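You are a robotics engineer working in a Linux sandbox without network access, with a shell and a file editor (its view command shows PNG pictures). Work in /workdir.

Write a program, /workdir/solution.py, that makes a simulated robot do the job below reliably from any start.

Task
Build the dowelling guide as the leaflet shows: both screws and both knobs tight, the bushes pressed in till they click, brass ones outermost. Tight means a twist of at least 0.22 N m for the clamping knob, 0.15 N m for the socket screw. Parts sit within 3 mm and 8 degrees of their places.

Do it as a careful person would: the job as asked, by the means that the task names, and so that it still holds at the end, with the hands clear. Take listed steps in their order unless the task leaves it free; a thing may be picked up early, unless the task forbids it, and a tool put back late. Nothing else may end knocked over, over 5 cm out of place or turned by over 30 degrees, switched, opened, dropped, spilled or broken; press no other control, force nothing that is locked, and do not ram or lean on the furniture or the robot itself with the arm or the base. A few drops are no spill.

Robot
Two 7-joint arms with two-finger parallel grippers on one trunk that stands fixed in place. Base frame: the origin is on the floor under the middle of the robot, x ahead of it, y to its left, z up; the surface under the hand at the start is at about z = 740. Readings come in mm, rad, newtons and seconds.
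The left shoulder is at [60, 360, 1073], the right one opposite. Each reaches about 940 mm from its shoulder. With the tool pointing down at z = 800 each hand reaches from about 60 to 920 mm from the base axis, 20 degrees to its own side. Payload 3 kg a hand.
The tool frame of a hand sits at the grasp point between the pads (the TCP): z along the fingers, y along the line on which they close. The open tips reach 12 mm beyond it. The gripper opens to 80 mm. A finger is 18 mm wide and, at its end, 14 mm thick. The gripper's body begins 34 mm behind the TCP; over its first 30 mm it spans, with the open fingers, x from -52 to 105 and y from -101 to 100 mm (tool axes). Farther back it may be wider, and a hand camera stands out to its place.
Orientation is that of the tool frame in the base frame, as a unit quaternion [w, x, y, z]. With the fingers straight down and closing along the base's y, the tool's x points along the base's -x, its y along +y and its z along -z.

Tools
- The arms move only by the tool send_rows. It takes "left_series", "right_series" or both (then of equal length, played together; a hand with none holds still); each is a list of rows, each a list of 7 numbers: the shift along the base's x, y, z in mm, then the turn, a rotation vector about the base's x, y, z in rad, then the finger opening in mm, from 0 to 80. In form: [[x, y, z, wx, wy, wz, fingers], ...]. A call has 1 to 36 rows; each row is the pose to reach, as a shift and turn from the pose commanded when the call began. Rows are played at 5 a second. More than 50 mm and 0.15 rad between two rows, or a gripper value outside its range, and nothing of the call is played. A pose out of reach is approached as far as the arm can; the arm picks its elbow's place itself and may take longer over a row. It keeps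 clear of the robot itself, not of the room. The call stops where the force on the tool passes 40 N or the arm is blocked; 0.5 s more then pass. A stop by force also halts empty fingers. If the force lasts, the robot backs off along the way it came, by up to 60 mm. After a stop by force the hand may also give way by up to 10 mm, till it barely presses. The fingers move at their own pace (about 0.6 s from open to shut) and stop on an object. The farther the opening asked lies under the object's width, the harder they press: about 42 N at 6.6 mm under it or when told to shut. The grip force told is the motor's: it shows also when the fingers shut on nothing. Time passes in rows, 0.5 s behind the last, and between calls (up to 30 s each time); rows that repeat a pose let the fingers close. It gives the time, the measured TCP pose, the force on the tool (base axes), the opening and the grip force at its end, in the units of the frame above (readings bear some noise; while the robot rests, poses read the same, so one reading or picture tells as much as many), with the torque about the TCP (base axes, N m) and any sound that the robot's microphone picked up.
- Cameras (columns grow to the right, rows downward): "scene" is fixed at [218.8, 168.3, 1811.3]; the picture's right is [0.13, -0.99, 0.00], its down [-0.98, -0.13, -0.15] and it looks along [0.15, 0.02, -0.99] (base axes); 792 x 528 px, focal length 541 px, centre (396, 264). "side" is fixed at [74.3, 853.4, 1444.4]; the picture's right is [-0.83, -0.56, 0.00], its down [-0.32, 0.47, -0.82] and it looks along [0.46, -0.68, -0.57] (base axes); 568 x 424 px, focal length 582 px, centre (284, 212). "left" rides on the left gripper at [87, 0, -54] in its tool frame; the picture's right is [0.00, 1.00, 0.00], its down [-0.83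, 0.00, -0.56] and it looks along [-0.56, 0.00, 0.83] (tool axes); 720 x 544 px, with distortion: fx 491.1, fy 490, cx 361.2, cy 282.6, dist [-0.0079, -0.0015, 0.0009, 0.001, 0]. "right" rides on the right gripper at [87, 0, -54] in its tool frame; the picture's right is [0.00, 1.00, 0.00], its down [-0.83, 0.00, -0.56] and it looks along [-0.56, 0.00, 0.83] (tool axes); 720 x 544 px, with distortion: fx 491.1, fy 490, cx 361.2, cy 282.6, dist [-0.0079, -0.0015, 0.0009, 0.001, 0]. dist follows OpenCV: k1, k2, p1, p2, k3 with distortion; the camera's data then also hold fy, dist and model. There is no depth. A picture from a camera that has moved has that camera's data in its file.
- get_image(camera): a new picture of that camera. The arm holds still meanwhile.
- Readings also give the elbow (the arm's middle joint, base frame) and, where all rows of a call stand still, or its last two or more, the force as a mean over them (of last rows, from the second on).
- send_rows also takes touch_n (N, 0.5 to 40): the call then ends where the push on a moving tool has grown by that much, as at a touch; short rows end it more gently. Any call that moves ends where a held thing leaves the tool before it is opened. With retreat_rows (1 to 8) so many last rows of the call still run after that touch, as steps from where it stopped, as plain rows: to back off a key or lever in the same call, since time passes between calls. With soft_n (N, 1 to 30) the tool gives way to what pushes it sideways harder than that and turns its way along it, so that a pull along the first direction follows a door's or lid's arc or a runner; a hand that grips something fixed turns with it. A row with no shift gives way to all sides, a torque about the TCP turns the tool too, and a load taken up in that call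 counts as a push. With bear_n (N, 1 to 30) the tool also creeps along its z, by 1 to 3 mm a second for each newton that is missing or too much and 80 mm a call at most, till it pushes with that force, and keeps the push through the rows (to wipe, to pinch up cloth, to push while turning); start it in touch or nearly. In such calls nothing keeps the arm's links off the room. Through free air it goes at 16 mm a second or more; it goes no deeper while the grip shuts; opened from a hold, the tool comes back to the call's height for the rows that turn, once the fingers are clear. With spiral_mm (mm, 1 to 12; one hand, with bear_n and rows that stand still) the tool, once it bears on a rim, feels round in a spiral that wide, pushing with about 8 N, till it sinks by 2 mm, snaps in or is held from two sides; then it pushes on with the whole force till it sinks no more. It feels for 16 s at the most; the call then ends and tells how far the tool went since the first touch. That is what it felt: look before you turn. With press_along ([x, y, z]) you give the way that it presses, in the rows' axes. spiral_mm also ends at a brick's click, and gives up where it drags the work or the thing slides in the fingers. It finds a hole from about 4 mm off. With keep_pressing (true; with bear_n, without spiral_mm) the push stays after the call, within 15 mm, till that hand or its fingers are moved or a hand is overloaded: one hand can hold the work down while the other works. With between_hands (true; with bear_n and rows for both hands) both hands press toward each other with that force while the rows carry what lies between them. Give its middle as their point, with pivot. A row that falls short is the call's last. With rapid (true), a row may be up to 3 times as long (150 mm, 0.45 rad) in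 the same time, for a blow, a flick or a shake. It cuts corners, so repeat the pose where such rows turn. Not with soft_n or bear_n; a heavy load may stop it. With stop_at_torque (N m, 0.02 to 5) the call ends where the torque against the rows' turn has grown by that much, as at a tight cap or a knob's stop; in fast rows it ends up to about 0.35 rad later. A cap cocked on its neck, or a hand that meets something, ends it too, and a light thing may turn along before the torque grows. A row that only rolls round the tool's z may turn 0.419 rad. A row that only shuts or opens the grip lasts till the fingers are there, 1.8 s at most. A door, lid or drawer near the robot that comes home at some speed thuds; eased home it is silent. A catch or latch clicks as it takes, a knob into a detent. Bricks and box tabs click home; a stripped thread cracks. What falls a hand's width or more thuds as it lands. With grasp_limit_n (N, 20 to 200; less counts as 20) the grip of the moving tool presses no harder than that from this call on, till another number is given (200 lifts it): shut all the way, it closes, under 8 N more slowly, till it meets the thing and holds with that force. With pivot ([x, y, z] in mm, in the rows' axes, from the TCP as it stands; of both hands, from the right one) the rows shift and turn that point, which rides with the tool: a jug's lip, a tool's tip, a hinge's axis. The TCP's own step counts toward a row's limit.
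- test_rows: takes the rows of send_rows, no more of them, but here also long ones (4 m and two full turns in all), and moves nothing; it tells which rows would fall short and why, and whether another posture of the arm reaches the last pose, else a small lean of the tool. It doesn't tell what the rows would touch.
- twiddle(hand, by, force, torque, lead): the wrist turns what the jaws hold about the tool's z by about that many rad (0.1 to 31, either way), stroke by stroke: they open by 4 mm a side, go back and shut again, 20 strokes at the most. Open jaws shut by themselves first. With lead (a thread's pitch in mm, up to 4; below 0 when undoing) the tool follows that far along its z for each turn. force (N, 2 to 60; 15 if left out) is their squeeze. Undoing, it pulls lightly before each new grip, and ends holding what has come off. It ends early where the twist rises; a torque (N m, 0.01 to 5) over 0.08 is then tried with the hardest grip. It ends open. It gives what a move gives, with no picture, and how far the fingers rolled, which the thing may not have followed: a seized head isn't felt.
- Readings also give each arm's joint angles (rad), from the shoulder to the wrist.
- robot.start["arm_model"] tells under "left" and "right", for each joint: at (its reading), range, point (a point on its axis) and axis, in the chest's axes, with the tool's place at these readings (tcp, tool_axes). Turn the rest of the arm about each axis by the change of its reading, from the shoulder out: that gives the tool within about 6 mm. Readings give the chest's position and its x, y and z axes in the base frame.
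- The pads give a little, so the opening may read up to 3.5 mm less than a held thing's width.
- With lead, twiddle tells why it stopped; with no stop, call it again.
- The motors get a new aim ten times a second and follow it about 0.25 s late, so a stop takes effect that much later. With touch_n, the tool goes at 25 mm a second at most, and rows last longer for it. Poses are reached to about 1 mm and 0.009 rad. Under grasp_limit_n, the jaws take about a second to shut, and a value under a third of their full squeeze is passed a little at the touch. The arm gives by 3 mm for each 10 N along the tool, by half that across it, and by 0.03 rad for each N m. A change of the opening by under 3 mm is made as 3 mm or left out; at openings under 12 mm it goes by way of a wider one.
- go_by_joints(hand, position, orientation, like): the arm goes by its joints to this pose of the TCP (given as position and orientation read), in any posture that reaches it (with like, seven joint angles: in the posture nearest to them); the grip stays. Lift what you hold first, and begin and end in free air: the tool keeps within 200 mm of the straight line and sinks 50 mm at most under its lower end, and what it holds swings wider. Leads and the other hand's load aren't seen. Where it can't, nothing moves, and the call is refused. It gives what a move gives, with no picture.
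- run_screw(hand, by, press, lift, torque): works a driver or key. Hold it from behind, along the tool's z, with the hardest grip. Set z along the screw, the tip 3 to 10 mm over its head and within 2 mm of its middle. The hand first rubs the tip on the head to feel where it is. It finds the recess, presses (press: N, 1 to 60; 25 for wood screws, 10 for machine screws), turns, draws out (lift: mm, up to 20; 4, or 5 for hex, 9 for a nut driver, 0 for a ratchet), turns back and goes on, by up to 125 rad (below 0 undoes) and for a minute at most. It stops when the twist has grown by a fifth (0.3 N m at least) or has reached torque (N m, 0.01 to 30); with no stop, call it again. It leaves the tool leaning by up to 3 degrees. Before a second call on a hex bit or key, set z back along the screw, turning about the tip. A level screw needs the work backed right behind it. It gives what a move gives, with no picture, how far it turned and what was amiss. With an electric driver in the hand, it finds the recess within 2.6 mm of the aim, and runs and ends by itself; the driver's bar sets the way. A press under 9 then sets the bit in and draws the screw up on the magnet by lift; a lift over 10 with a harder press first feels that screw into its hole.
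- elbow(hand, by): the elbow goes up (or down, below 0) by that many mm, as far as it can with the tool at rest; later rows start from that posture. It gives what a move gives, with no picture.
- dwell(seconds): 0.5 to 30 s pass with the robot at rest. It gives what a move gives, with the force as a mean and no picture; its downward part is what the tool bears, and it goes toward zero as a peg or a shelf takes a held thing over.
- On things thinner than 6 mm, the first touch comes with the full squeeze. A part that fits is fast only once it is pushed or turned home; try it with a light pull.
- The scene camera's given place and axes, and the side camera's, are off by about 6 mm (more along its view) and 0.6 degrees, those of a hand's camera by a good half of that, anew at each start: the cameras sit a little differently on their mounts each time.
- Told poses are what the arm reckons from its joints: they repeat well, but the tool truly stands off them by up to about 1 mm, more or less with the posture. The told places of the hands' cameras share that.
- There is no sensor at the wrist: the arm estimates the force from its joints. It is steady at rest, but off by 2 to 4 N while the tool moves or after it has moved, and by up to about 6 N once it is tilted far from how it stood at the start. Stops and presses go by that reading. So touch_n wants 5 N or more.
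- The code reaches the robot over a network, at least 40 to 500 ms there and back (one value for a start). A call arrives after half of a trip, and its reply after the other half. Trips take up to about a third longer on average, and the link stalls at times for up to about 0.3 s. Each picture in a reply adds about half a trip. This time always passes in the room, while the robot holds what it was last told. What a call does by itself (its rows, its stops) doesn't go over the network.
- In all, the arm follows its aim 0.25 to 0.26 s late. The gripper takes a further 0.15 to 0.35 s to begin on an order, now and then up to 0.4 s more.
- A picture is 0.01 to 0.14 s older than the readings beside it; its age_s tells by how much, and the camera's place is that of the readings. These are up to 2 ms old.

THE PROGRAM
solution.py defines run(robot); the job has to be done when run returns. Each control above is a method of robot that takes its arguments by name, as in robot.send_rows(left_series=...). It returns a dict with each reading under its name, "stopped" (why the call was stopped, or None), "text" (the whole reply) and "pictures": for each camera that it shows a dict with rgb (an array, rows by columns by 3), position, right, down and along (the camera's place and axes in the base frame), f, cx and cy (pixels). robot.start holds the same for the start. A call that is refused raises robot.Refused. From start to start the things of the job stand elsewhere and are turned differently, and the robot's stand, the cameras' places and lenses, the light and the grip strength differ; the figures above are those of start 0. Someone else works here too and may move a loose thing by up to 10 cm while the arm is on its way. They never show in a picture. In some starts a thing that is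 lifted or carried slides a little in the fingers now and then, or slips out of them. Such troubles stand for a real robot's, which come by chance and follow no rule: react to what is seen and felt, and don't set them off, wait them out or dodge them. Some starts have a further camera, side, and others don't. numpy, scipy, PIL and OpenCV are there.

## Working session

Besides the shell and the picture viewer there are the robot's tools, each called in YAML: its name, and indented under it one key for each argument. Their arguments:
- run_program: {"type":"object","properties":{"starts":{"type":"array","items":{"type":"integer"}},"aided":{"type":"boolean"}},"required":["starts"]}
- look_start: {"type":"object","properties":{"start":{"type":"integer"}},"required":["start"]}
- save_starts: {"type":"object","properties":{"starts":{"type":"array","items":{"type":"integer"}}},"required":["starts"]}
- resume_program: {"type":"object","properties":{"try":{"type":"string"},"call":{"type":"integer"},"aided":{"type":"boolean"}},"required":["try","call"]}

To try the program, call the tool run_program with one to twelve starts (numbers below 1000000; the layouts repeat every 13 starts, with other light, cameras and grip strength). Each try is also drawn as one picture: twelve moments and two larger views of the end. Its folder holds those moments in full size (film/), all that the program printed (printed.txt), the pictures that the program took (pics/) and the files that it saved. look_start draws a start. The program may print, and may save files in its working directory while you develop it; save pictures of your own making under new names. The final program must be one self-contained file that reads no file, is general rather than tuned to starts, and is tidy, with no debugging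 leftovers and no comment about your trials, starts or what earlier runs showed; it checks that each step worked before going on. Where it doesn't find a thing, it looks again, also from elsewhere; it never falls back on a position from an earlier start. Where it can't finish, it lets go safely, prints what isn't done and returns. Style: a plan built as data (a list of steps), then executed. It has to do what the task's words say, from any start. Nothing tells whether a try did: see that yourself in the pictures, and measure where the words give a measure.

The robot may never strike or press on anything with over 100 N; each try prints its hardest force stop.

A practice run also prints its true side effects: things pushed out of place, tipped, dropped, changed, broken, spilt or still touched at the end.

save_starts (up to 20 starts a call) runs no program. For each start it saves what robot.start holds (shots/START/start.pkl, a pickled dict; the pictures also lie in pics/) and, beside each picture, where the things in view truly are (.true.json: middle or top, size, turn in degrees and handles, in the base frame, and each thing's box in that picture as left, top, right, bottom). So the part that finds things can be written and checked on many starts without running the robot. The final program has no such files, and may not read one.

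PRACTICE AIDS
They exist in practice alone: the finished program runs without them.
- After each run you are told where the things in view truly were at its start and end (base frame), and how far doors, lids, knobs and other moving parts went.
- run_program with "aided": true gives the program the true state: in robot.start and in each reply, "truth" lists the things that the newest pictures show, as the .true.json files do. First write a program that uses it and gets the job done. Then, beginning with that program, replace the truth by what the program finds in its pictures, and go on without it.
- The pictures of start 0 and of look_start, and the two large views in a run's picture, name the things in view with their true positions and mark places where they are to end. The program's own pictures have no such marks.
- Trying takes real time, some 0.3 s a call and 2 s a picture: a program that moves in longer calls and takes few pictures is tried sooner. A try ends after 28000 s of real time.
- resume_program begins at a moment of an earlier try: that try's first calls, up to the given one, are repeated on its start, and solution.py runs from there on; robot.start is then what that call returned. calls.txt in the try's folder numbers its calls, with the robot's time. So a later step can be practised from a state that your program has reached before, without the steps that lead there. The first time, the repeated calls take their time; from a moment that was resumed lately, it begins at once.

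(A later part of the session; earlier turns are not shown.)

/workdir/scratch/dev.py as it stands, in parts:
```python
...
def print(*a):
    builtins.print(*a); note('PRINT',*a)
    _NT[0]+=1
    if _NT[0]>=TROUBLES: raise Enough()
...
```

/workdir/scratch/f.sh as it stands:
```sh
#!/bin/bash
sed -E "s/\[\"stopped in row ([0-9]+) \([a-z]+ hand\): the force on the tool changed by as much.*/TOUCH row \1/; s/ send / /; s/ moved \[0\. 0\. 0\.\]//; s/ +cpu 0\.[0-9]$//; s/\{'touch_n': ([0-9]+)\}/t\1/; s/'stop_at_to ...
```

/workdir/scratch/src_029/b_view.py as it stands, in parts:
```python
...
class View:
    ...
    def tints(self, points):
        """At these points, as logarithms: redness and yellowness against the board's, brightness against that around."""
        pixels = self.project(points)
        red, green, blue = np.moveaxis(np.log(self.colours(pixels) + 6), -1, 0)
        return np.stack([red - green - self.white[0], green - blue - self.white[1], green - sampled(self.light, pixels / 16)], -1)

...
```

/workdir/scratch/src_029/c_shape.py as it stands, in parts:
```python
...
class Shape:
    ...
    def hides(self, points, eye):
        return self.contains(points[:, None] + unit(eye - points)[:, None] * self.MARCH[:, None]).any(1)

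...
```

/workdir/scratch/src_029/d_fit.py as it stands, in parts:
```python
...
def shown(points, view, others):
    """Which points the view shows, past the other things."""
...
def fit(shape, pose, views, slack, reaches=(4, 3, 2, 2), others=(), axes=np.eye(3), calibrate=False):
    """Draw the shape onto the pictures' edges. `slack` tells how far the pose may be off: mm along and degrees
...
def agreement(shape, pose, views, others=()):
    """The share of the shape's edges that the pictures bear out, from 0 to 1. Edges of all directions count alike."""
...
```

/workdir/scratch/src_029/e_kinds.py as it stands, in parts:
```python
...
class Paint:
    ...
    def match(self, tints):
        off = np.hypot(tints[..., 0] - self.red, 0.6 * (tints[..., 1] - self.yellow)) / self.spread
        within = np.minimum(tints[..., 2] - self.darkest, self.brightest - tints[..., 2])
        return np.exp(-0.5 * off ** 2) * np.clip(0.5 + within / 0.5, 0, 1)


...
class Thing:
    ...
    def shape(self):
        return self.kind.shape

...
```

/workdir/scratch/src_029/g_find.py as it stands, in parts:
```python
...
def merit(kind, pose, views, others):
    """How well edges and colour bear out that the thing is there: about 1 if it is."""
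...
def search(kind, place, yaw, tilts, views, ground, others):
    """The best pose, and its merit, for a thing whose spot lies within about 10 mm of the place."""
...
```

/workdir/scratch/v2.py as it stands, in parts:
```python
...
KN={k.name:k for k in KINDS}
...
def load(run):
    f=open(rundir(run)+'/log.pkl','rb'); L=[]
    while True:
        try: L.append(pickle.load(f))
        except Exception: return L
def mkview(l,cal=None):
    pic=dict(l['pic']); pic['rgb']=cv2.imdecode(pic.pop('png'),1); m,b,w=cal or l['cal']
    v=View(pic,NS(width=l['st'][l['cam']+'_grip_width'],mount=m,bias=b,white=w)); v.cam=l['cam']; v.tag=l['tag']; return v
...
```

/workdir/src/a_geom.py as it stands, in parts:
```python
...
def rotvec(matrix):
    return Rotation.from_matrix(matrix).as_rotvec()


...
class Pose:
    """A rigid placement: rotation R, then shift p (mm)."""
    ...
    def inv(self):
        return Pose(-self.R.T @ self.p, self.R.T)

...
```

```bash
cd /workdir && cat > scratch/kn.py <<'E'
import sys,re
out=''
for l in sys.stdin:
    m=re.search(r' [lr] (\d+) (\S*) ?(?:0.2\})? ?p\[.*?, .*?, (.*?)\] F\[.*?, .*?, (.*?)\] T(\S+)(.*)',l)
    if m and 'sat' in l: out+=' S%s(%s)'%(('!'+re.search(r'row (\d+)',l)[1]) if 'TORQUE' in l else m[1],m[5])
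    elif 'base' in l: out+=' B'+re.search(r'yaw (\S+)',l)[1]
    elif 'thread_left' in l: out+=' L'+l.split()[1]
    elif 'STEP' in l: print(out); out=''
print(out)
E
for s in 66 68 69 70 71 74 75 77; do echo "=== $s"; awk '/^STEP [35] /{p=1} /^STEP [46] /{p=0} p' runs/031_start$s/trace.txt | grep -E "STEP|thread_left [0-9-]|stop_at|PRINT|refit True base" | scratch/f.sh 130 | python3 scratch/kn.py | grep .; done; grep -h run_ runs/031_start6*/trace.txt | cut -c1-330 | head -8
```

```text
=== 66
 B11.2 L5.48 S13(0.06) S13(0.17) S!5(-0.01) S13(0.06) S!9(0.27) S!13(0.19) S!3(0.08) S!13(0.05) S13(-0.18) S5(-0.1) B11.2 L0.21
 B10.7 L5.54 S13(-0.02) S13(0.1) S13(0.11) S!5(0.05) S13(0.03) S!3(0.04) S!13(0.07) S13(0.06) S13(0.14) B10.5 L-0.21
=== 68
 B0.1 L5.30 S!9(0.04) S13(-0.18) S!4(-0.03) S13(0.0) S13(0.15) S13(0.06) S13(0.02) S!6(-0.01) B-0.5 L0.62
 B-0.5 L5.33 S13(0.06) S!8(0.03) S!6(0.06) S13(0.09) S!6(0.11) S!13(-0.02) S13(-0.03) S13(0.02) S!6(0.09) B-0.7 L0.10
=== 69
 B-0.0 L5.34 S13(-0.04) S13(-0.02) S13(-0.04) S13(-0.01) S!4(-0.04) S13(-0.11) S!4(-0.06) S!4(0.01) B-0.1 L0.67
 B-0.3 L5.30 S13(-0.21) S13(-0.04) S13(-0.12) S!7(-0.07) S13(-0.07) S13(-0.14) S!10(-0.21) B-0.5 L0.72 B-0.6 L0.30 S!13(-0.11) B-0.9 L0.07
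=== 70
 B-0.1 L5.98 S!4(0.13) S13(0.1) S13(0.08) S!6(-0.06) S13(0.02) S!7(0.05) S13(0.05) S13(0.03) S!5(0.04) S13(0.06) S9(0.06) B-0.4 L-0.22
 B-0.5 L6.06 S13(0.07) S13(-0.04) S13(0.09) S!4(-0.04) S!13(0.09) S13(-0.08) S13(-0.12) S!8(0.05) B-0.3 L-0.25
=== 71
 B-0.2 L4.98 S!10(0.02) S13(-0.04) S13(0.0) S!13(0.01) S13(0.06) S13(0.1) S!4(0.01) B-0.6 L0.68
 B-0.6 L5.39 S13(-0.07) S13(-0.17) S13(0.02) S13(0.0) S13(-0.17) S!4(-0.06) S13(-0.06) S12(-0.27) B-0.5 L-0.03
=== 74
 B-0.2 L5.13 S13(-0.1) S13(-0.17) S13(-0.12) S!13(-0.19) S!10(-0.13) S13(-0.22) S13(-0.26) B-0.3 L0.17
 B-0.3 L5.84 S13(-0.15) S!7(0.03) S13(-0.14) S13(0.03) S13(-0.04) S13(-0.04) S!13(-0.05) S13(-0.13) B-0.1 L-0.56
=== 75
 B-1.2 L5.93 S13(-0.17) S13(-0.13) S13(-0.15) S13(-0.02) S13(-0.09) S13(-0.27) S13(-0.08) S10(-0.28) B-1.5 L-0.30
 B-1.6 L5.43 S13(-0.01) S13(0.13) S13(0.09) S!3(0.14) S13(0.05) S13(0.07) S13(-0.03) S!5(-0.03) B-1.6 L0.11
=== 77
 B-0.2 L5.47 S13(0.02) S13(0.17) S!7(0.07) S!6(0.03) S13(0.0) S!13(0.05) S!3(0.15) S!6(0.0) S13(0.1) S!6(0.05) B-0.5 L-0.19
 B-0.6 L5.35 S13(0.21) S13(0.05) S13(0.15) S13(0.11) S13(0.07) S13(0.1) S13(0.1) B-0.8 L-0.04
   #337 638.8 run_ r 0 {'by': 12, 'press': 10, 'lift': 5, 'torque': 0.45} p[555.2, 99.9, 901.1] F[0.9, 0.0, 0.5] T0.12 w16.0 ['turned: 0.332', 'stopped: the twist has grown']
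   #346 669.0 run_ r 0 {'by': 12, 'press': 10, 'lift': 5, 'torque': 0.45} p[573.8, 9.8, 901.2] F[0.1, -0.1, 0.5] T0.14 w16.0 ['turned: 0.349', 'stopped: the twist has grown']
   #302 683.7 run_ r 0 {'by': 12, 'press': 10, 'lift': 5, 'torque': 0.45} p[508.6, 70.0, 901.7] F[0.0, -2.3, 2.4] T0.0 w15.9 ['turned: 2.793', 'stopped: the bit has found no recess']
   #311 708.4 run_ r 0 {'by': 12, 'press': 10, 'lift': 5, 'torque': 0.45} p[509.1, 69.1, 901.4] F[-0.3, -0.2, 0.7] T0.12 w15.9 ['turned: 0.087', 'stopped: the twist has grown']
   #320 741.4 run_ r 0 {'by': 12, 'press': 10, 'lift': 5, 'torque': 0.45} p[508.9, 160.8, 901.2] F[-0.6, -2.0, 2.4] T0.07 w15.9 ['turned: 1.728', 'stopped: the twist has grown']
   #362 758.4 run_ r 0 {'by': 12, 'press': 10, 'lift': 5, 'torque': 0.45} p[560.9, -131.0, 899.8] F[1.9, 1.1, 1.1] T-0.07 w16.0 ['turned: 3.054', 'stopped: the twist has grown']
   #371 792.6 run_ r 0 {'by': 12, 'press': 10, 'lift': 5, 'torque': 0.45} p[563.9, -37.5, 899.8] F[1.6, 0.6, -0.4] T-0.08 w16.0 ['turned: 0.332', 'stopped: the twist has grown']
```

```bash
cd /workdir && grep -n -B12 -A3 "PRINT put the guide plate on the studs: the left" runs/031_start74/trace.txt | scratch/f.sh 220 | cut -d- -f2-; echo; grep -B12 -A3 "PRINT set a knob on its stud: the knob does not sit" runs/031_start77/trace.txt | scratch/f.sh 220
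```

```text
   #331 593.1 l 1  p[480.6, -34.0, 764.8] F[2.2, -1.0, -0.5] T-0.18 w39.9 
   #332 595.1 l 7  p[480.7, -34.1, 814.4] F[2.0, -1.4, -1.9] T-0.17 w39.9 
   #333 pic 81 left pick
refit_load guide plate [481.  -33.7 806.4] yaw 180.0 tilt 0.1 err[-0.   0.3 -0.6] yaw -90.0 tilt 0 grasp [ 0.5 -0.6  8. ] rot 0.1  [0.98]
plan_put cost 1.7 left p[561.8 -35.1 814. ] lean 0 yaw -90 held[-0.6  0.5 13. ] psi 0 w 41 o 53
plan_put cost 1.7 left p[561.8 -35.1 814. ] lean 0 yaw -90 held[-0.6  0.5 13. ] psi 0 w 41 o 53
   #335 597.7 l 7  p[561.1, -34.7, 866.4] F[1.9, 0.4, -1.5] T-0.23 w39.9 
   #336 pic 82 left aim_at
refit_load guide plate [561.2 -34.4 858.3] yaw 179.9 tilt 0.2 err[ 0.2  0.6 -0.7] yaw -90.0 tilt 0 grasp [ 0.4 -0.8  8.1] rot 0.2  [0.99]
refit True base [575.4 -37.3 788. ] yaw -0.1 tilt 0.0 err[-5.6 -2.3 -0. ] yaw -90.0 tilt 0 moved [-5.8 -2.7  0. ] [0.78, 1.27]
   #337 599.9 l 6  p[555.7, -38.9, 836.2] F[-0.7, 2.7, 6.4] T-0.21 w39.9 
   #338 601.0 l 2  p[555.7, -38.9, 836.2] F[0.1, 0.3, 13.3] T0.03 w39.9 
461:PRINT put the guide plate on the studs: the left hand did not get to its place: it stays off its aim
   #340 604.9 l 15  p[439.8, 117.2, 779.3] F[1.4, 0.6, -3.1] T-0.2 w39.9 
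   #341 606.2 l 3  p[440.4, 114.8, 788.4] F[3.1, -1.1, -3.6] T-0.25 w39.9 
   #342 608.2 l 7 t7 p[440.7, 115.2, 764.7] F[3.5, 0.7, -2.3] T-0.07 w39.9 TOUCH row 7

plan_pick cost 8.1 right p[ 492.4 -301.   779.6] lean 8 yaw 155 held[ 0.   0.  27.7] psi 0 w 37.6 o 53.6
   #602 1091.2 l 23  p[441.3, 470.5, 1040.1] F[-1.4, -2.8, 0.2] T-0.05 w49.7 
   #603 1096.4 go_b l 0  p[440.9, 470.0, 1039.8] F[-1.2, -3.4, 0.1] T-0.14 w49.7 
   #605 1103.0 r 28  p[493.5, -296.0, 821.5] F[0.6, 1.5, 1.2] T0.02 w53.7 
   #606 pic 126 right approach
refit True knob [ 493.3 -302.6  765. ] yaw 34.5 tilt 0.0 err[ 0.3  0.4 -0. ] yaw -86.0 tilt 0 moved [ 1.3 -0.6 -0. ] [0.89]
   #607 1104.7 r 3  p[494.8, -297.4, 808.8] F[1.6, -0.3, 0.3] T-0.08 w53.7 
   #608 1106.8 r 7 t7 p[492.9, -301.5, 780.1] F[1.0, -0.4, 0.5] T-0.02 w53.7 
   #609 1108.3 r 1  p[492.8, -301.5, 780.2] F[1.0, -0.6, 0.4] T-0.01 w37.4 
   #610 1110.4 r 7  p[492.8, -302.1, 829.9] F[1.0, 0.8, -1.2] T-0.04 w37.4 
   #611 pic 127 right pick
refit_load RAISED [0.3, 0.23, 0.26, 0.1]
PRINT set a knob on its stud: the knob does not sit in the fingers as it should
   #613 1116.1 r 21  p[458.3, -254.0, 803.2] F[1.7, 0.1, 0.7] T0.09 w37.4 
   #614 1118.2 r 7 t7 p[458.8, -254.7, 780.9] F[1.0, -0.5, 1.6] T0.07 w37.3 TOUCH row 7
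   #615 1119.4 r 3 t7 p[458.7, -254.7, 780.9] F[1.5, -0.6, 0.8] T0.03 w37.3 TOUCH row 2
```

```bash
cd /workdir && timeout 200 python3 scratch/sh.py 031_start74:82:all 031_start77:127:all; cat src/d_fit.py
```

```text
# ---------------------------------------------------------------- fitting shapes to pictures

def shown(points, view, others):
    """Which points the view shows, past the other things."""
    keep = view.sees(points)
    for other in others:
        local = other.pose.inv()
        keep[keep] = ~other.shape.screens(local(points[keep]), local(view.pose.p))
    return keep


def outline(shape, pose, view, others=()):
    """The shape's edge points that the view shows: their places, pixels and normals in the picture."""
    points, tangents = shape.edges(pose.inv()(view.pose.p))
    points, tangents = pose(points), tangents @ pose.R.T
    pixels = view.project(points)
    ahead = view.project(points + tangents) - pixels
    keep = shown(points, view, others) & (np.linalg.norm(ahead, axis=1) * view.depth(points) > 0.25 * view.focal[0])
    return points[keep], pixels[keep], unit(ahead[keep])[:, ::-1] * (1, -1)


def fit(shape, pose, views, slack, reaches=(4, 3, 2, 2), others=(), axes=np.eye(3), calibrate=False):
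    """Draw the shape onto the pictures' edges. `slack` tells how far the pose may be off: mm along and degrees
    about the given axes. With `calibrate`, the mount of the views' camera is fitted as well."""
    start = pose
    stiffness = 1 / np.r_[slack[:3], np.radians(slack[3:]), [4] * 3, [0.01] * 3] ** 2
    for reach in reaches:
        middle = pose(shape.middle)
        rows, offsets, weights = [np.zeros((0, 12))], [[]], [[]]
        for view in views:
            points, pixels, normals = outline(shape, pose, view, others)
            if len(points) < 8:
                continue
            offset, contrast = view.edges_near(pixels, normals, reach)
            local = (points - view.pose.p) @ view.pose.R
            slope = normals * view.focal / local[:, 2:]
            slope = np.column_stack([slope, -(slope * local[:, :2]).sum(1) / local[:, 2]])
            pull = slope @ view.pose.R.T
            rows.append(np.hstack([pull @ axes, np.cross(points - middle, pull) @ axes, -slope, -np.cross(local, slope)]))
            offsets.append(offset)
            weights.append(np.minimum(contrast / 0.3, 1) ** 2 * min(1, 60 / len(points)))
        size = 12 if calibrate else 6
        rows, offsets, weights = np.vstack(rows)[:, :size], np.concatenate(offsets), np.concatenate(weights)
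        moved = np.r_[(middle - start(shape.middle)) @ axes, rotvec(pose.R @ start.R.T) @ axes, views[0].mount]
        step = np.zeros(size)
        for scale in (reach, reach / 2, reach / 4, reach / 5):
            trusted = rows.T * weights / (1 + ((offsets - rows @ step) / scale) ** 2)
            step = np.linalg.solve(trusted @ rows + np.diag(stiffness[:size]),
                                   trusted @ offsets - (stiffness * moved)[:size])
        pose = pose.turned(rot(axes @ step[3:6]), middle).shifted(axes @ step[:3])
        if calibrate:
            for view in views:
                view.remount(moved[6:] + step[6:])
    return pose


def agreement(shape, pose, views, others=()):
    """The share of the shape's edges that the pictures bear out, from 0 to 1. Edges of all directions count alike."""
    marks, counts = np.zeros(4), np.full(4, 1e-3)
    for view in views:
        points, pixels, normals = outline(shape, pose, view, others)
        if len(points) >= 8:
            tolerance = max(1.0, 0.25 * view.focal[0] / view.depth(points).mean())
            offset, contrast = view.edges_near(pixels, normals, 2 * tolerance)
            direction = np.round(np.arctan2(normals[:, 1], normals[:, 0]) * 4 / np.pi).astype(int) % 4
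            marks += np.bincount(direction, np.minimum(contrast / 0.3, 1) * np.exp(-0.5 * (offset / tolerance) ** 2), 4)
            counts += np.bincount(direction, minlength=4)
    return float(np.average((marks / counts) ** 0.5, weights=np.minimum(counts, counts.sum() / 10)) ** 2)
```

View /workdir/scratch/o.png

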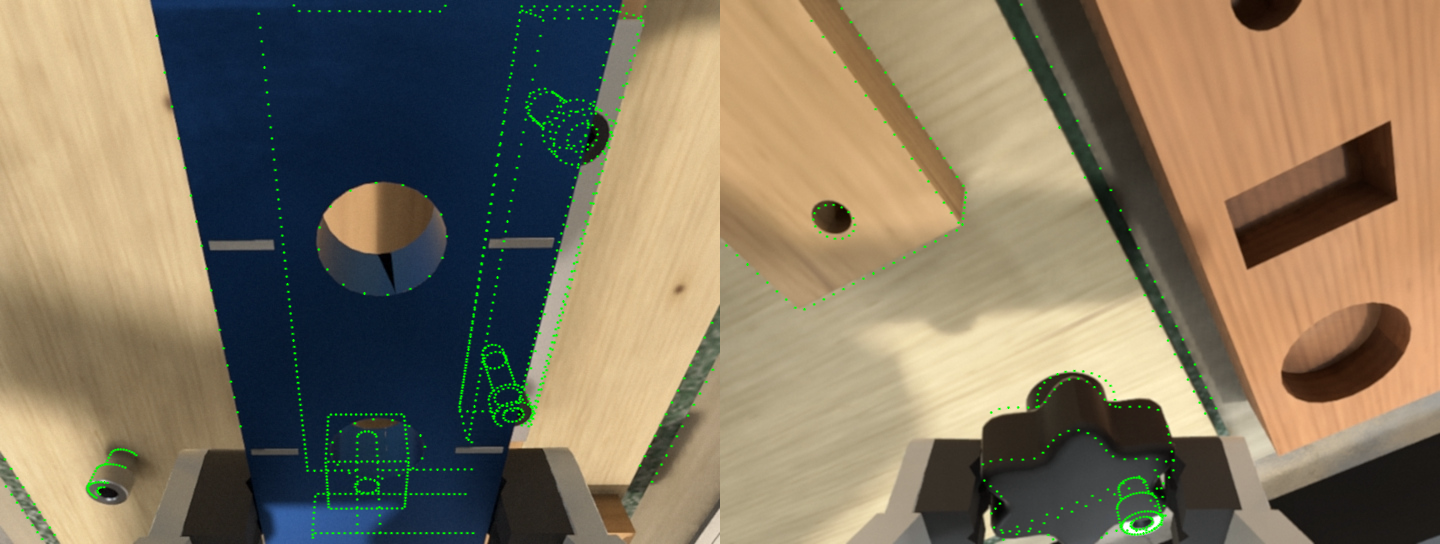

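```bash
cd /workdir && grep -H -E "^refit (True|False) (base|stand|guide plate).*\[[0-9.]+, [0-9.]+\]" runs/0{26,29,31}*/trace.txt | sed -E 's/runs\///; s/\/trace.txt:refit//; s/\[[0-9 .-]+\] yaw [0-9.-]+ tilt 0.0//; s/ +cpu.*//' | python3 -c "
import sys,re
n=0
for l in sys.stdin:
    m=re.search(r'\[([0-9.]+), ([0-9.]+)\]',l); a,b=float(m[1]),float(m[2]); n+=1
    if b-0.12>a or 'False' in l and '029' not in l: print(l.rstrip()[:150])
print(n)
"
cat > scratch/u10.py <<'E'
exec(open('/workdir/scratch/v2.py').read())
L=load('031_start77'); l=L[127]; v=mkview(l)
n,p,R,s,h=[w for w in l['world'] if w[4]][0]; k=KN[n]; pose=Pose(p,R)
pose=fit(k.shape,pose,[v],(0.25,0.2,1,0.3,2,0.3),(10,6,4,3,3),[],v.tool.R)
pts=pose(k.shape.sample); sh=~k.shape.hides(k.shape.sample,pose.inv()(v.pose.p))&shown(pts,v,[])
t=v.tints(pts[sh]); print(agreement(k.shape,pose,[v]),k.paint.match(t).mean(),np.percentile(t,[10,30,50,70,90],axis=0),k.paint)
E
timeout 100 python3 scratch/u10.py; sed -n 1,40p src/e_kinds.py; grep -n "def tints" -A16 src/b_view.py
```

```text
026_start42 True base  err[-4.1  0.4 -0. ] yaw -90.0 tilt 0 moved [-1.3 -0.5 -0. ] [0.73, 0.88]
026_start42 False base  err[-4.1  0.4 -0. ] yaw -90.0 tilt 0 moved [0. 0. 0.] [0.38, 0.54]
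026_start42 True base  err[-4.6  0.4 -0. ] yaw -90.0 tilt 0 moved [-1.4 -0.9 -0. ] [0.64, 0.87]
026_start42 False base  err[-2.6  0.4 -0. ] yaw -90.0 tilt 0 moved [0. 0. 0.] [0.51, 0.4]
026_start42 True base  err[ 0.1 -1.3 -0. ] yaw -90.0 tilt 0 moved [ 0.7 -3.2 -0. ] [0.49, 0.98]
026_start44 False base  err[-1.4  1.2 -0. ] yaw -90.0 tilt 0 moved [0. 0. 0.] [0.59, 0.52]
026_start44 False base  err[-0.6 -0.1 -0. ] yaw -91.0 tilt 0 moved [0. 0. 0.] [0.54, 0.54]
026_start50 True base  err[-2.6 -0.9 -0. ] yaw -90.0 tilt 0 moved [-3.  -1.5 -0. ] [0.76, 1.01]
026_start50 False base  err[-3.2 -3.3 -0. ] yaw -91.0 tilt 0 moved [0. 0. 0.] [0.43, 0.53]
029_start56 False guide plate  err[  4.5 -76.    0. ] yaw -90.0 tilt 0 moved [0. 0. 0.] [0.2, 0.52]
029_start58 True base  err[ 0.1  0.4 -0. ] yaw 76.0 tilt 0 moved [ 9.6  0.4 -0. ] [0.46, 0.89]
031_start74 True base  err[-5.6 -2.3 -0. ] yaw -90.0 tilt 0 moved [-5.8 -2.7  0. ] [0.78, 1.27]
031_start75 True base  err[ 0.1 -0.4 -0. ] yaw -99.0 tilt 0 moved [-2.9  1.6 -0. ] [0.39, 1.07]
131
0.3888972918780671 0.20706507926846732 [[-0.11 -0.23 -1.69]
 [-0.11 -0.22 -1.47]
 [-0.03 -0.15 -0.79]
 [ 0.05  0.   -0.41]
 [ 0.16  0.03  0.02]] Paint(red=-0.07, yellow=-0.19, spread=0.08, darkest=-1.9, brightest=-0.55)


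# ---------------------------------------------------------------- the things of the job

TABLE = 740.0


@dataclass(frozen=True)
class Paint:
    """A colour as View.tints tells it."""
    red: float
    yellow: float
    spread: float
    darkest: float = -9.0
    brightest: float = 9.0

    def match(self, tints):
        off = np.hypot(tints[..., 0] - self.red, 0.6 * (tints[..., 1] - self.yellow)) / self.spread
        within = np.minimum(tints[..., 2] - self.darkest, self.brightest - tints[..., 2])
        return np.exp(-0.5 * off ** 2) * np.clip(0.5 + within / 0.5, 0, 1)


@dataclass(frozen=True)
class Spot:
    """What gives a thing away from above: a patch of its colour at a height over the ground, maybe only as a bump."""
    width: float
    length: float
    height: float = 10
    bump: bool = False


@dataclass(frozen=True)
class Grip:
    """A stretch from level low to level high that is `width` wide between two faces `span` long (0: it is round).
    The jaws may close from any of the sides (degrees about the thing's axis), or along the axis if there are
    none, and at any of the slides along the thing's length."""
    width: float
    low: float
    high: float
    sides: tuple = tuple(range(0, 360, 15))
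79:    def tints(self, points):
80-        """At these points, as logarithms: redness and yellowness against the board's, brightness against that around."""
81-        pixels = self.project(points)
82-        red, green, blue = np.moveaxis(np.log(self.colours(pixels) + 6), -1, 0)
83-        return np.stack([red - green - self.white[0], green - blue - self.white[1], green - sampled(self.light, pixels / 16)], -1)
84-
85-    def edges_near(self, pixels, normals, reach):
86-        """Along each normal: the offset (px) and the contrast of the clearest edge, nearer ones preferred."""
87-        steps = np.arange(-reach - 2, reach + 2.1, 0.5)
88-        along = normals[:, ::-1] * (1, -1)
89-        line = pixels[:, None] + normals[:, None] * steps[:, None]
90-        profile = sum((self.colours(line + k * along[:, None]) / 255) ** 1.5 for k in (-1.2, 0, 1.2)) / 3
91-        profile = (profile[:, :-2] + profile[:, 1:-1] + profile[:, 2:]) / 3
92-        slope = np.linalg.norm(profile[:, 4:] - profile[:, :-4], axis=2)
93-        level = np.log(profile + 0.04)
94-        contrast = np.linalg.norm(level[:, 5:-1] - level[:, 1:-5], axis=2)
95-        contrast *= (slope[:, 1:-1] >= slope[:, :-2]) & (slope[:, 1:-1] > slope[:, 2:])
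```

```bash
cd /workdir && cat >> scratch/u10.py <<'E'
for slack in ((0.4,0.4,1,4,4,3),(0.5,0.5,1,5,4,5),(0.25,0.2,1,0.3,2,5)):
  for reach in ((10,6,4,3,3),(14,10,6,4,3,3)):
    pose=fit(k.shape,Pose(p,R),[v],slack,reach,[],v.tool.R)
    print(slack,merit(k,pose,[v],[]),np.degrees(rotvec(pose.R@R.T))@v.tool.R,(pose(k.shape.middle)-Pose(p,R)(k.shape.middle))@v.tool.R,pose.tilt)
print([t for t in l['truth'] if 'knob' in t['name']], Pose(p,R).tilt,Pose(p,R).yaw)
E
timeout 100 python3 scratch/u10.py | tail -7
```

```text
(0.4, 0.4, 1, 4, 4, 3) 0.5035017187804353 [ 7.05  0.04 -1.  ] [-0.1  -0.66  0.25] 0.9617651348750992
(0.4, 0.4, 1, 4, 4, 3) 0.49526319692007514 [7.95 2.24 0.78] [-0.08 -0.47  0.03] 2.2043715687738468
(0.5, 0.5, 1, 5, 4, 5) 0.5069855113480408 [ 7.12 -0.02 -1.01] [-0.14 -0.67  0.28] 0.9094860527384652
(0.5, 0.5, 1, 5, 4, 5) 0.49001120099292417 [7.99 2.22 0.83] [-0.1  -0.48  0.05] 2.1886220476230833
(0.25, 0.2, 1, 0.3, 2, 5) 0.2687535125601976 [ 0.23 -1.6  -3.28] [ 0.08  0.24 -0.6 ] 8.004006724534763
(0.25, 0.2, 1, 0.3, 2, 5) 0.2756928653851569 [ 0.3 -0.9 -3.7] [ 0.05  0.31 -0.58] 7.794979193784754
[{'name': 'clamping knob', 'centre': [561.0, 1.0, 825.0], 'size': [42.0, 37.0, 26.0], 'yaw': -148.0, 'tilt': 0, 'foot_top_z': [812.0, 838.0]}, {'name': 'clamping knob', 'centre': [492.0, -304.0, 815.0], 'size': [42.0, 37.0, 26.0], 'yaw': -86.0, 'tilt': 0, 'foot_top_z': [801.0, 828.0]}] 8.013273113423123 34.38955251161511
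```

```bash
cd /workdir; wc -l src/*.py; cat src/k_steps.py
```

```text
    95 src/a_geom.py
   125 src/b_view.py
   124 src/c_shape.py
    70 src/d_fit.py
   140 src/e_kinds.py
   166 src/f_world.py
   181 src/g_find.py
   191 src/h_hand.py
   243 src/i_grasp.py
   495 src/j_cell.py
   268 src/k_steps.py
  2098 total


# ---------------------------------------------------------------- the steps of the job

PITCH, STROKE = 1.25, 240               # mm a turn of the threads; degrees a stroke of the wrist
SCREW_TORQUE, KNOB_TORQUE = 0.45, 0.36  # N m, with a margin over the 0.15 and 0.22 asked


def misfit(thing, seat, world):
    """How far a thing is from sitting in the seat, as a share of what is allowed. The key has a loose fit."""
    goal = nearest_turn([pose.shifted(-seat.drop * Z) for pose in seat.goals(world)], thing.pose)
    off = thing.middle - goal(thing.shape.middle)
    turned = abs(wrap(thing.pose.yaw - goal.yaw)) if seat.kind in (BAR, PLATE, SPACER) else 0
    tipped = np.radians(angle(thing.pose.axis, goal.axis)) * thing.shape.radius
    return max(max(np.hypot(*off[:2]), tipped) / (10 if seat.kind is KEY else 1.8), abs(off[2]) / seat.play, turned / 5)


def occupant(cell, seat):
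    """The thing that is nearest to the seat."""
    place = seat.pose(cell.world)(seat.kind.shape.middle)
    return min(cell.world.all(seat.kind), key=lambda thing: np.linalg.norm(thing.middle - place), default=None)


def filled(cell, seat):
    thing = occupant(cell, seat)
    return thing is not None and misfit(thing, seat, cell.world) < 1


def confirm(cell, hand, thing, seat):
    """See that a thing just let go sits in the seat."""
    world, view = cell.world, hand.look()
    cell.refit_seat(seat, view)
    thing.pose = nearest_turn([pose.shifted(-seat.drop * Z) for pose in seat.goals(world)], thing.pose)
    if not (cell.refit(thing, [view]) and misfit(thing, seat, world) < 0.75):
        if not (cell.inspect(thing) and misfit(thing, seat, world) < 1):
            raise Trouble(f"the {seat.kind.name} does not sit in its place")


def count_as_seated(cell, seat):
    thing = occupant(cell, seat)
    if thing.pose.tilt > 90:
        thing.pose = thing.pose @ Pose(2 * thing.shape.middle, turn(Y, 180))
    thing.pose = Pose((*thing.middle[:2], seat.pose(cell.world).p[2]), turn(Z, thing.pose.yaw))
    thing.seated = True


def put(cell, seat):
    """Fetch a part and set it in its seat."""
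    if not filled(cell, seat):
        hand = cell.fetch(seat)
        thing = hand.load
        cell.let_go(hand, cell.lower(hand, seat))
        confirm(cell, hand, thing, seat)


def mount(cell, seat):
    put(cell, seat)
    count_as_seated(cell, seat)


def put_key_back(cell):
    put(cell, cell.key_seat)


def thread_left(cell, hand, seat):
    """See how far a screw or knob still has to go down its thread."""
    thing, view, finds = occupant(cell, seat), hand.look(), []
    if cell.refit_seat(seat, view):
        bottom, others = seat.pose(cell.world).p - seat.thread * Z, cell.world.beside(thing)
        for rise, spun in product(np.linspace(0, seat.thread, 4), {0, seat.kind.period / 3, -seat.kind.period / 3}):
            pose = fit(thing.shape, Pose(bottom + rise * Z, turn(Z, spun) @ thing.pose.R), [view],
                       (0.1, 0.1, 3, 0.01, 0.01, 10), (8, 5, 3, 2), others)
            finds.append((merit(thing.kind, pose, [view], others), pose))
    worth, pose = likeliest(finds)
    if worth < 0.8 * LIKELY:
        raise Trouble(f"the {seat.kind.name} is not to be seen in its place")
    thing.pose = pose
    return pose.p[2] - bottom[2]


def roll(hand, place, end, sink=0.0, **options):
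    """Roll the upright hand about a place to the yaw `end`. Tells why it ended early, if it did."""
    start = hand.yaw(hand.pose)
    shares = [*np.linspace(0, 1, 2 + int(abs(end - start) / 22)), 1]
    return hand.play([Pose(place - sink * t * Z, upright(start + t * (end - start))) for t in shares], **options)


def screw_down(cell, seat, level, squeeze, stroke):
    """Work a screw or knob down its thread, the TCP `level` mm above its foot: grip it, have stroke(hand, thread left)
    turn it, let go and wind the wrist back, till a stroke tells that it was the last. Tells the thread then left."""
    thing, width = occupant(cell, seat), seat.kind.grips[0].width
    start = thing.pose.p + level * Z
    sweeps = {hand: [Pose(start, upright(hand.mid_yaw(start) + off)) for off in (118, 0, 118 - STROKE)] for hand in cell.hands}
    hand = min(sweeps, key=lambda hand: sum(map(hand.effort, sweeps[hand])))
    wound, period = hand.mid_yaw(start) + 118, seat.kind.period or 1
    cell.travel(hand, Pose(start + 40 * Z, upright(wound)), width + 12, sweeps[hand])
    left = thread_left(cell, hand, seat)
    first = wound + wrap(thing.pose.yaw - wound, period)
    lowest = seat.pose(cell.world).p + (level - seat.thread) * Z
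    hand.go((Pose(lowest + (left + 28) * Z, upright(first)), 8))
    if hand.feel(Pose(lowest + left * Z, upright(first))):
        raise Trouble(f"the fingers met something on their way to the {seat.kind.name}")
    for _ in range(20):
        hand.fingers(0, squeeze)
        if abs(hand.width - width) > 4:
            raise Trouble(f"the fingers missed the {seat.kind.name}")
        done, last = stroke(hand, left), hand.yaw(hand.pose)
        left -= PITCH * (first - last) / 360
        thing.pose = Pose(lowest + (max(left, 0) - level) * Z, turn(Z, last))
        if done:
            cell.let_go(hand, width + 12)
            return thread_left(cell, hand, seat)
        if left < -3:
            break
        hand.fingers(width + 12)
        first = wound + wrap(last - wound, period)
        roll(hand, lowest + max(left, 0) * Z, first)
    raise Trouble(f"the {seat.kind.name} does not go down its thread")


def spin(hand, way):
    """Spin what the hand holds `way` mm down its thread, or as far as one stroke goes. Tells whether it resisted."""
    degrees = min(STROKE, 360 * way / PITCH)
    return roll(hand, hand.pose.p, hand.yaw(hand.pose) - degrees, PITCH * degrees / 360, stop_at_torque=0.2)


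def screw_stroke(hand, left):
    return spin(hand, left + 0.5) and left < 1 or left + 0.4 < PITCH * STROKE / 360


def run_screw_in(cell, seat):
    """Run a screw in with a light grip, which slips once the head is down."""
    if not any(screw_down(cell, seat, 37.5, 20, screw_stroke) < 0.7 for _ in range(3)):
        raise Trouble("the screw does not go in")


def tighten_screw(cell, seat):
    """Turn a screw tight with the hex key."""
    socket = Seat(KEY, BAR, (*seat.place[:2], 32 - seat.thread), 0, lean=3)
    for _ in range(5):
        hand = cell.fetch(socket)
        cell.aim_at(hand, socket, 6)
        reply = hand.call("run_screw", hand=hand.name, by=12, press=10, lift=5, torque=SCREW_TORQUE)
        hand.go((hand.pose.shifted(25 * Z), 6))
        if thread_left(cell, hand, seat) < 1.5 and "twist has grown" in reply["text"]:
            return
    raise Trouble("the screw does not go tight")


def tighten_knob(cell, seat):
    """Spin a knob down its stud. The loose base would swing round with it as it goes tight, so take the last of the
    thread in small steps, pressing the base to the board and feeling the twist after each."""
    idle, twists = [], [0.0, 0.0]

    def stroke(hand, left):
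        idle.append(hand.twist)
        if left > 1:
            spin(hand, left - 0.7)
            return False
        end, tight = hand.yaw(hand.pose) - STROKE + 12, False
        hand.play([hand.pose.shifted(-7 * Z)] * 3)
        while not tight and hand.yaw(hand.pose) > end and hand.push > 8:
            hand.play([hand.pose.turned(turn(Z, -10))] * 3)
            twists.append(hand.twist - np.median(idle))
            tight = np.mean(twists[-3:]) > KNOB_TORQUE
        hand.play([hand.pose.turned(turn(Z, 1)).shifted(6.5 * Z)] * 3)
        return tight

    if screw_down(cell, seat, 25.5, 200, stroke) > 1.5:
        raise Trouble("the knob is stuck above the washer")


def press_in(cell, seat):
    """Set a bush in its hole and, unless it has clicked by then, press it with the finger tips, ever harder."""
    heard = cell.clicks
    put(cell, seat)
    if cell.clicks == heard:
        bush, top = occupant(cell, seat), seat.pose(cell.world)((0, 0, 20 + TIP))
        spots = [Pose(top, upright(yaw)) for yaw in range(0, 360, 15)]
        move = cheapest(putting(cell.relief(bush), hand, spots, Pose(), 0, 1) for hand in cell.hands)
        if not (hand := move.hand):
            raise Trouble(f"there is no room to press the {seat.kind.name} in")
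        cell.travel(hand, move.tool.shifted(12 * Z), 0, [move.tool])
        for step in (2, 4, 6):
            if cell.clicks == heard:
                hand.feel(move.tool.shifted(-3 * Z))
                hand.play(hand.between(hand.pose, hand.pose.shifted(-24 * Z), step))
                hand.go((move.tool.shifted(8 * Z), 5))
        cell.let_go(hand, 40)
        confirm(cell, hand, bush, replace(seat, play=1.2))
    count_as_seated(cell, seat)
    if cell.clicks == heard:
        print(f"The {seat.kind.name} sits flush, but no click was heard.")


def look_round(cell):
    """Find the things, and note how the key stands."""
    cell.survey(STAND, KEY)
    key = cell.world.the(STAND).pose.inv() @ cell.world.the(KEY).pose
    cell.key_seat = Seat(KEY, STAND, (0, 65 * np.sign(key.p[1]), 2), 20, lean=3, yaw=key.yaw)


def free_hands(cell):
    for hand in cell.hands:
        if not hand.load and hand.width > hand.opening + 2:
            cell.let_go(hand, hand.width + 12)
    for hand in cell.hands:
        if hand.load and hand.load.kind is KEY:
            put_key_back(cell)
        elif hand.load:
            cell.set_aside(hand)


# ---------------------------------------------------------------- the plan

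SCREW_SEATS = [Seat(SCREW, BAR, (0, y, 0), 18, thread=6) for y in (46, -46)]
KNOB_SEATS = [Seat(KNOB, BASE, (-20, y, 67.5), 4.5, play=2.5, thread=7.5) for y in (86, -86)]

PLAN = [
    ("find the base and the parts", look_round),
    ("lay the stop bar in the recess", mount, Seat(BAR, BASE, (28, 0, 23), 3, play=1.6)),
    *[step for seat in SCREW_SEATS
      for step in (("set a socket screw in the bar", mount, seat), ("run a socket screw in", run_screw_in, seat))],
    *[("tighten a socket screw", tighten_screw, seat) for seat in SCREW_SEATS],
    ("put the hex key back in its stand", put_key_back),
    *[("put a spacer on its stud", mount, Seat(SPACER, BASE, (-20, y, 26), 46)) for y in (86, -86)],
    ("put the guide plate on the studs", mount, Seat(PLATE, BASE, (-20, 0, 48), 14)),
    *[("put a washer on its stud", mount, Seat(WASHER, BASE, (-20, y, 58), 8, drop=6)) for y in (86, -86)],
    *[step for seat in KNOB_SEATS
      for step in (("set a knob on its stud", mount, seat), ("tighten a knob", tighten_knob, seat))],
    *[(f"press a {kind.name} in", press_in, Seat(kind, PLATE, (0, y, 0), 10, play=4))
      for kind, y in ((BRASS, 54), (STEEL, 18), (STEEL, -18), (BRASS, -54))],
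    ("take the hands away", Cell.park),
]


def attempt(cell, title, action, *arguments):
    """Carry out one step; after a trouble, with free hands and a fresh look again. Tells whether it is done."""
    cell.shunned, troubles, upset = [], 0, False
    for hand in cell.hands:
        hand.barred = []
    for _ in range(25):
        try:
            if upset:
                free_hands(cell)
                cell.survey()
                upset = False
            action(cell, *arguments)
            return True
        except OutOfReach:
            continue
        except Trouble as trouble:
            print(f"{title}: {trouble}")
            troubles, upset = troubles + 1, True
            if troubles == 8:
                break
    return False


def run(robot):
    cell = Cell(robot)
    for done, step in enumerate(PLAN):
        if not attempt(cell, *step):
            attempt(cell, "put down what the hands hold", free_hands)
            attempt(cell, *PLAN[-1])
            print("Not done: " + "; ".join(title for title, *_ in PLAN[done:]))
            return
    print("The dowelling guide is built.")
```

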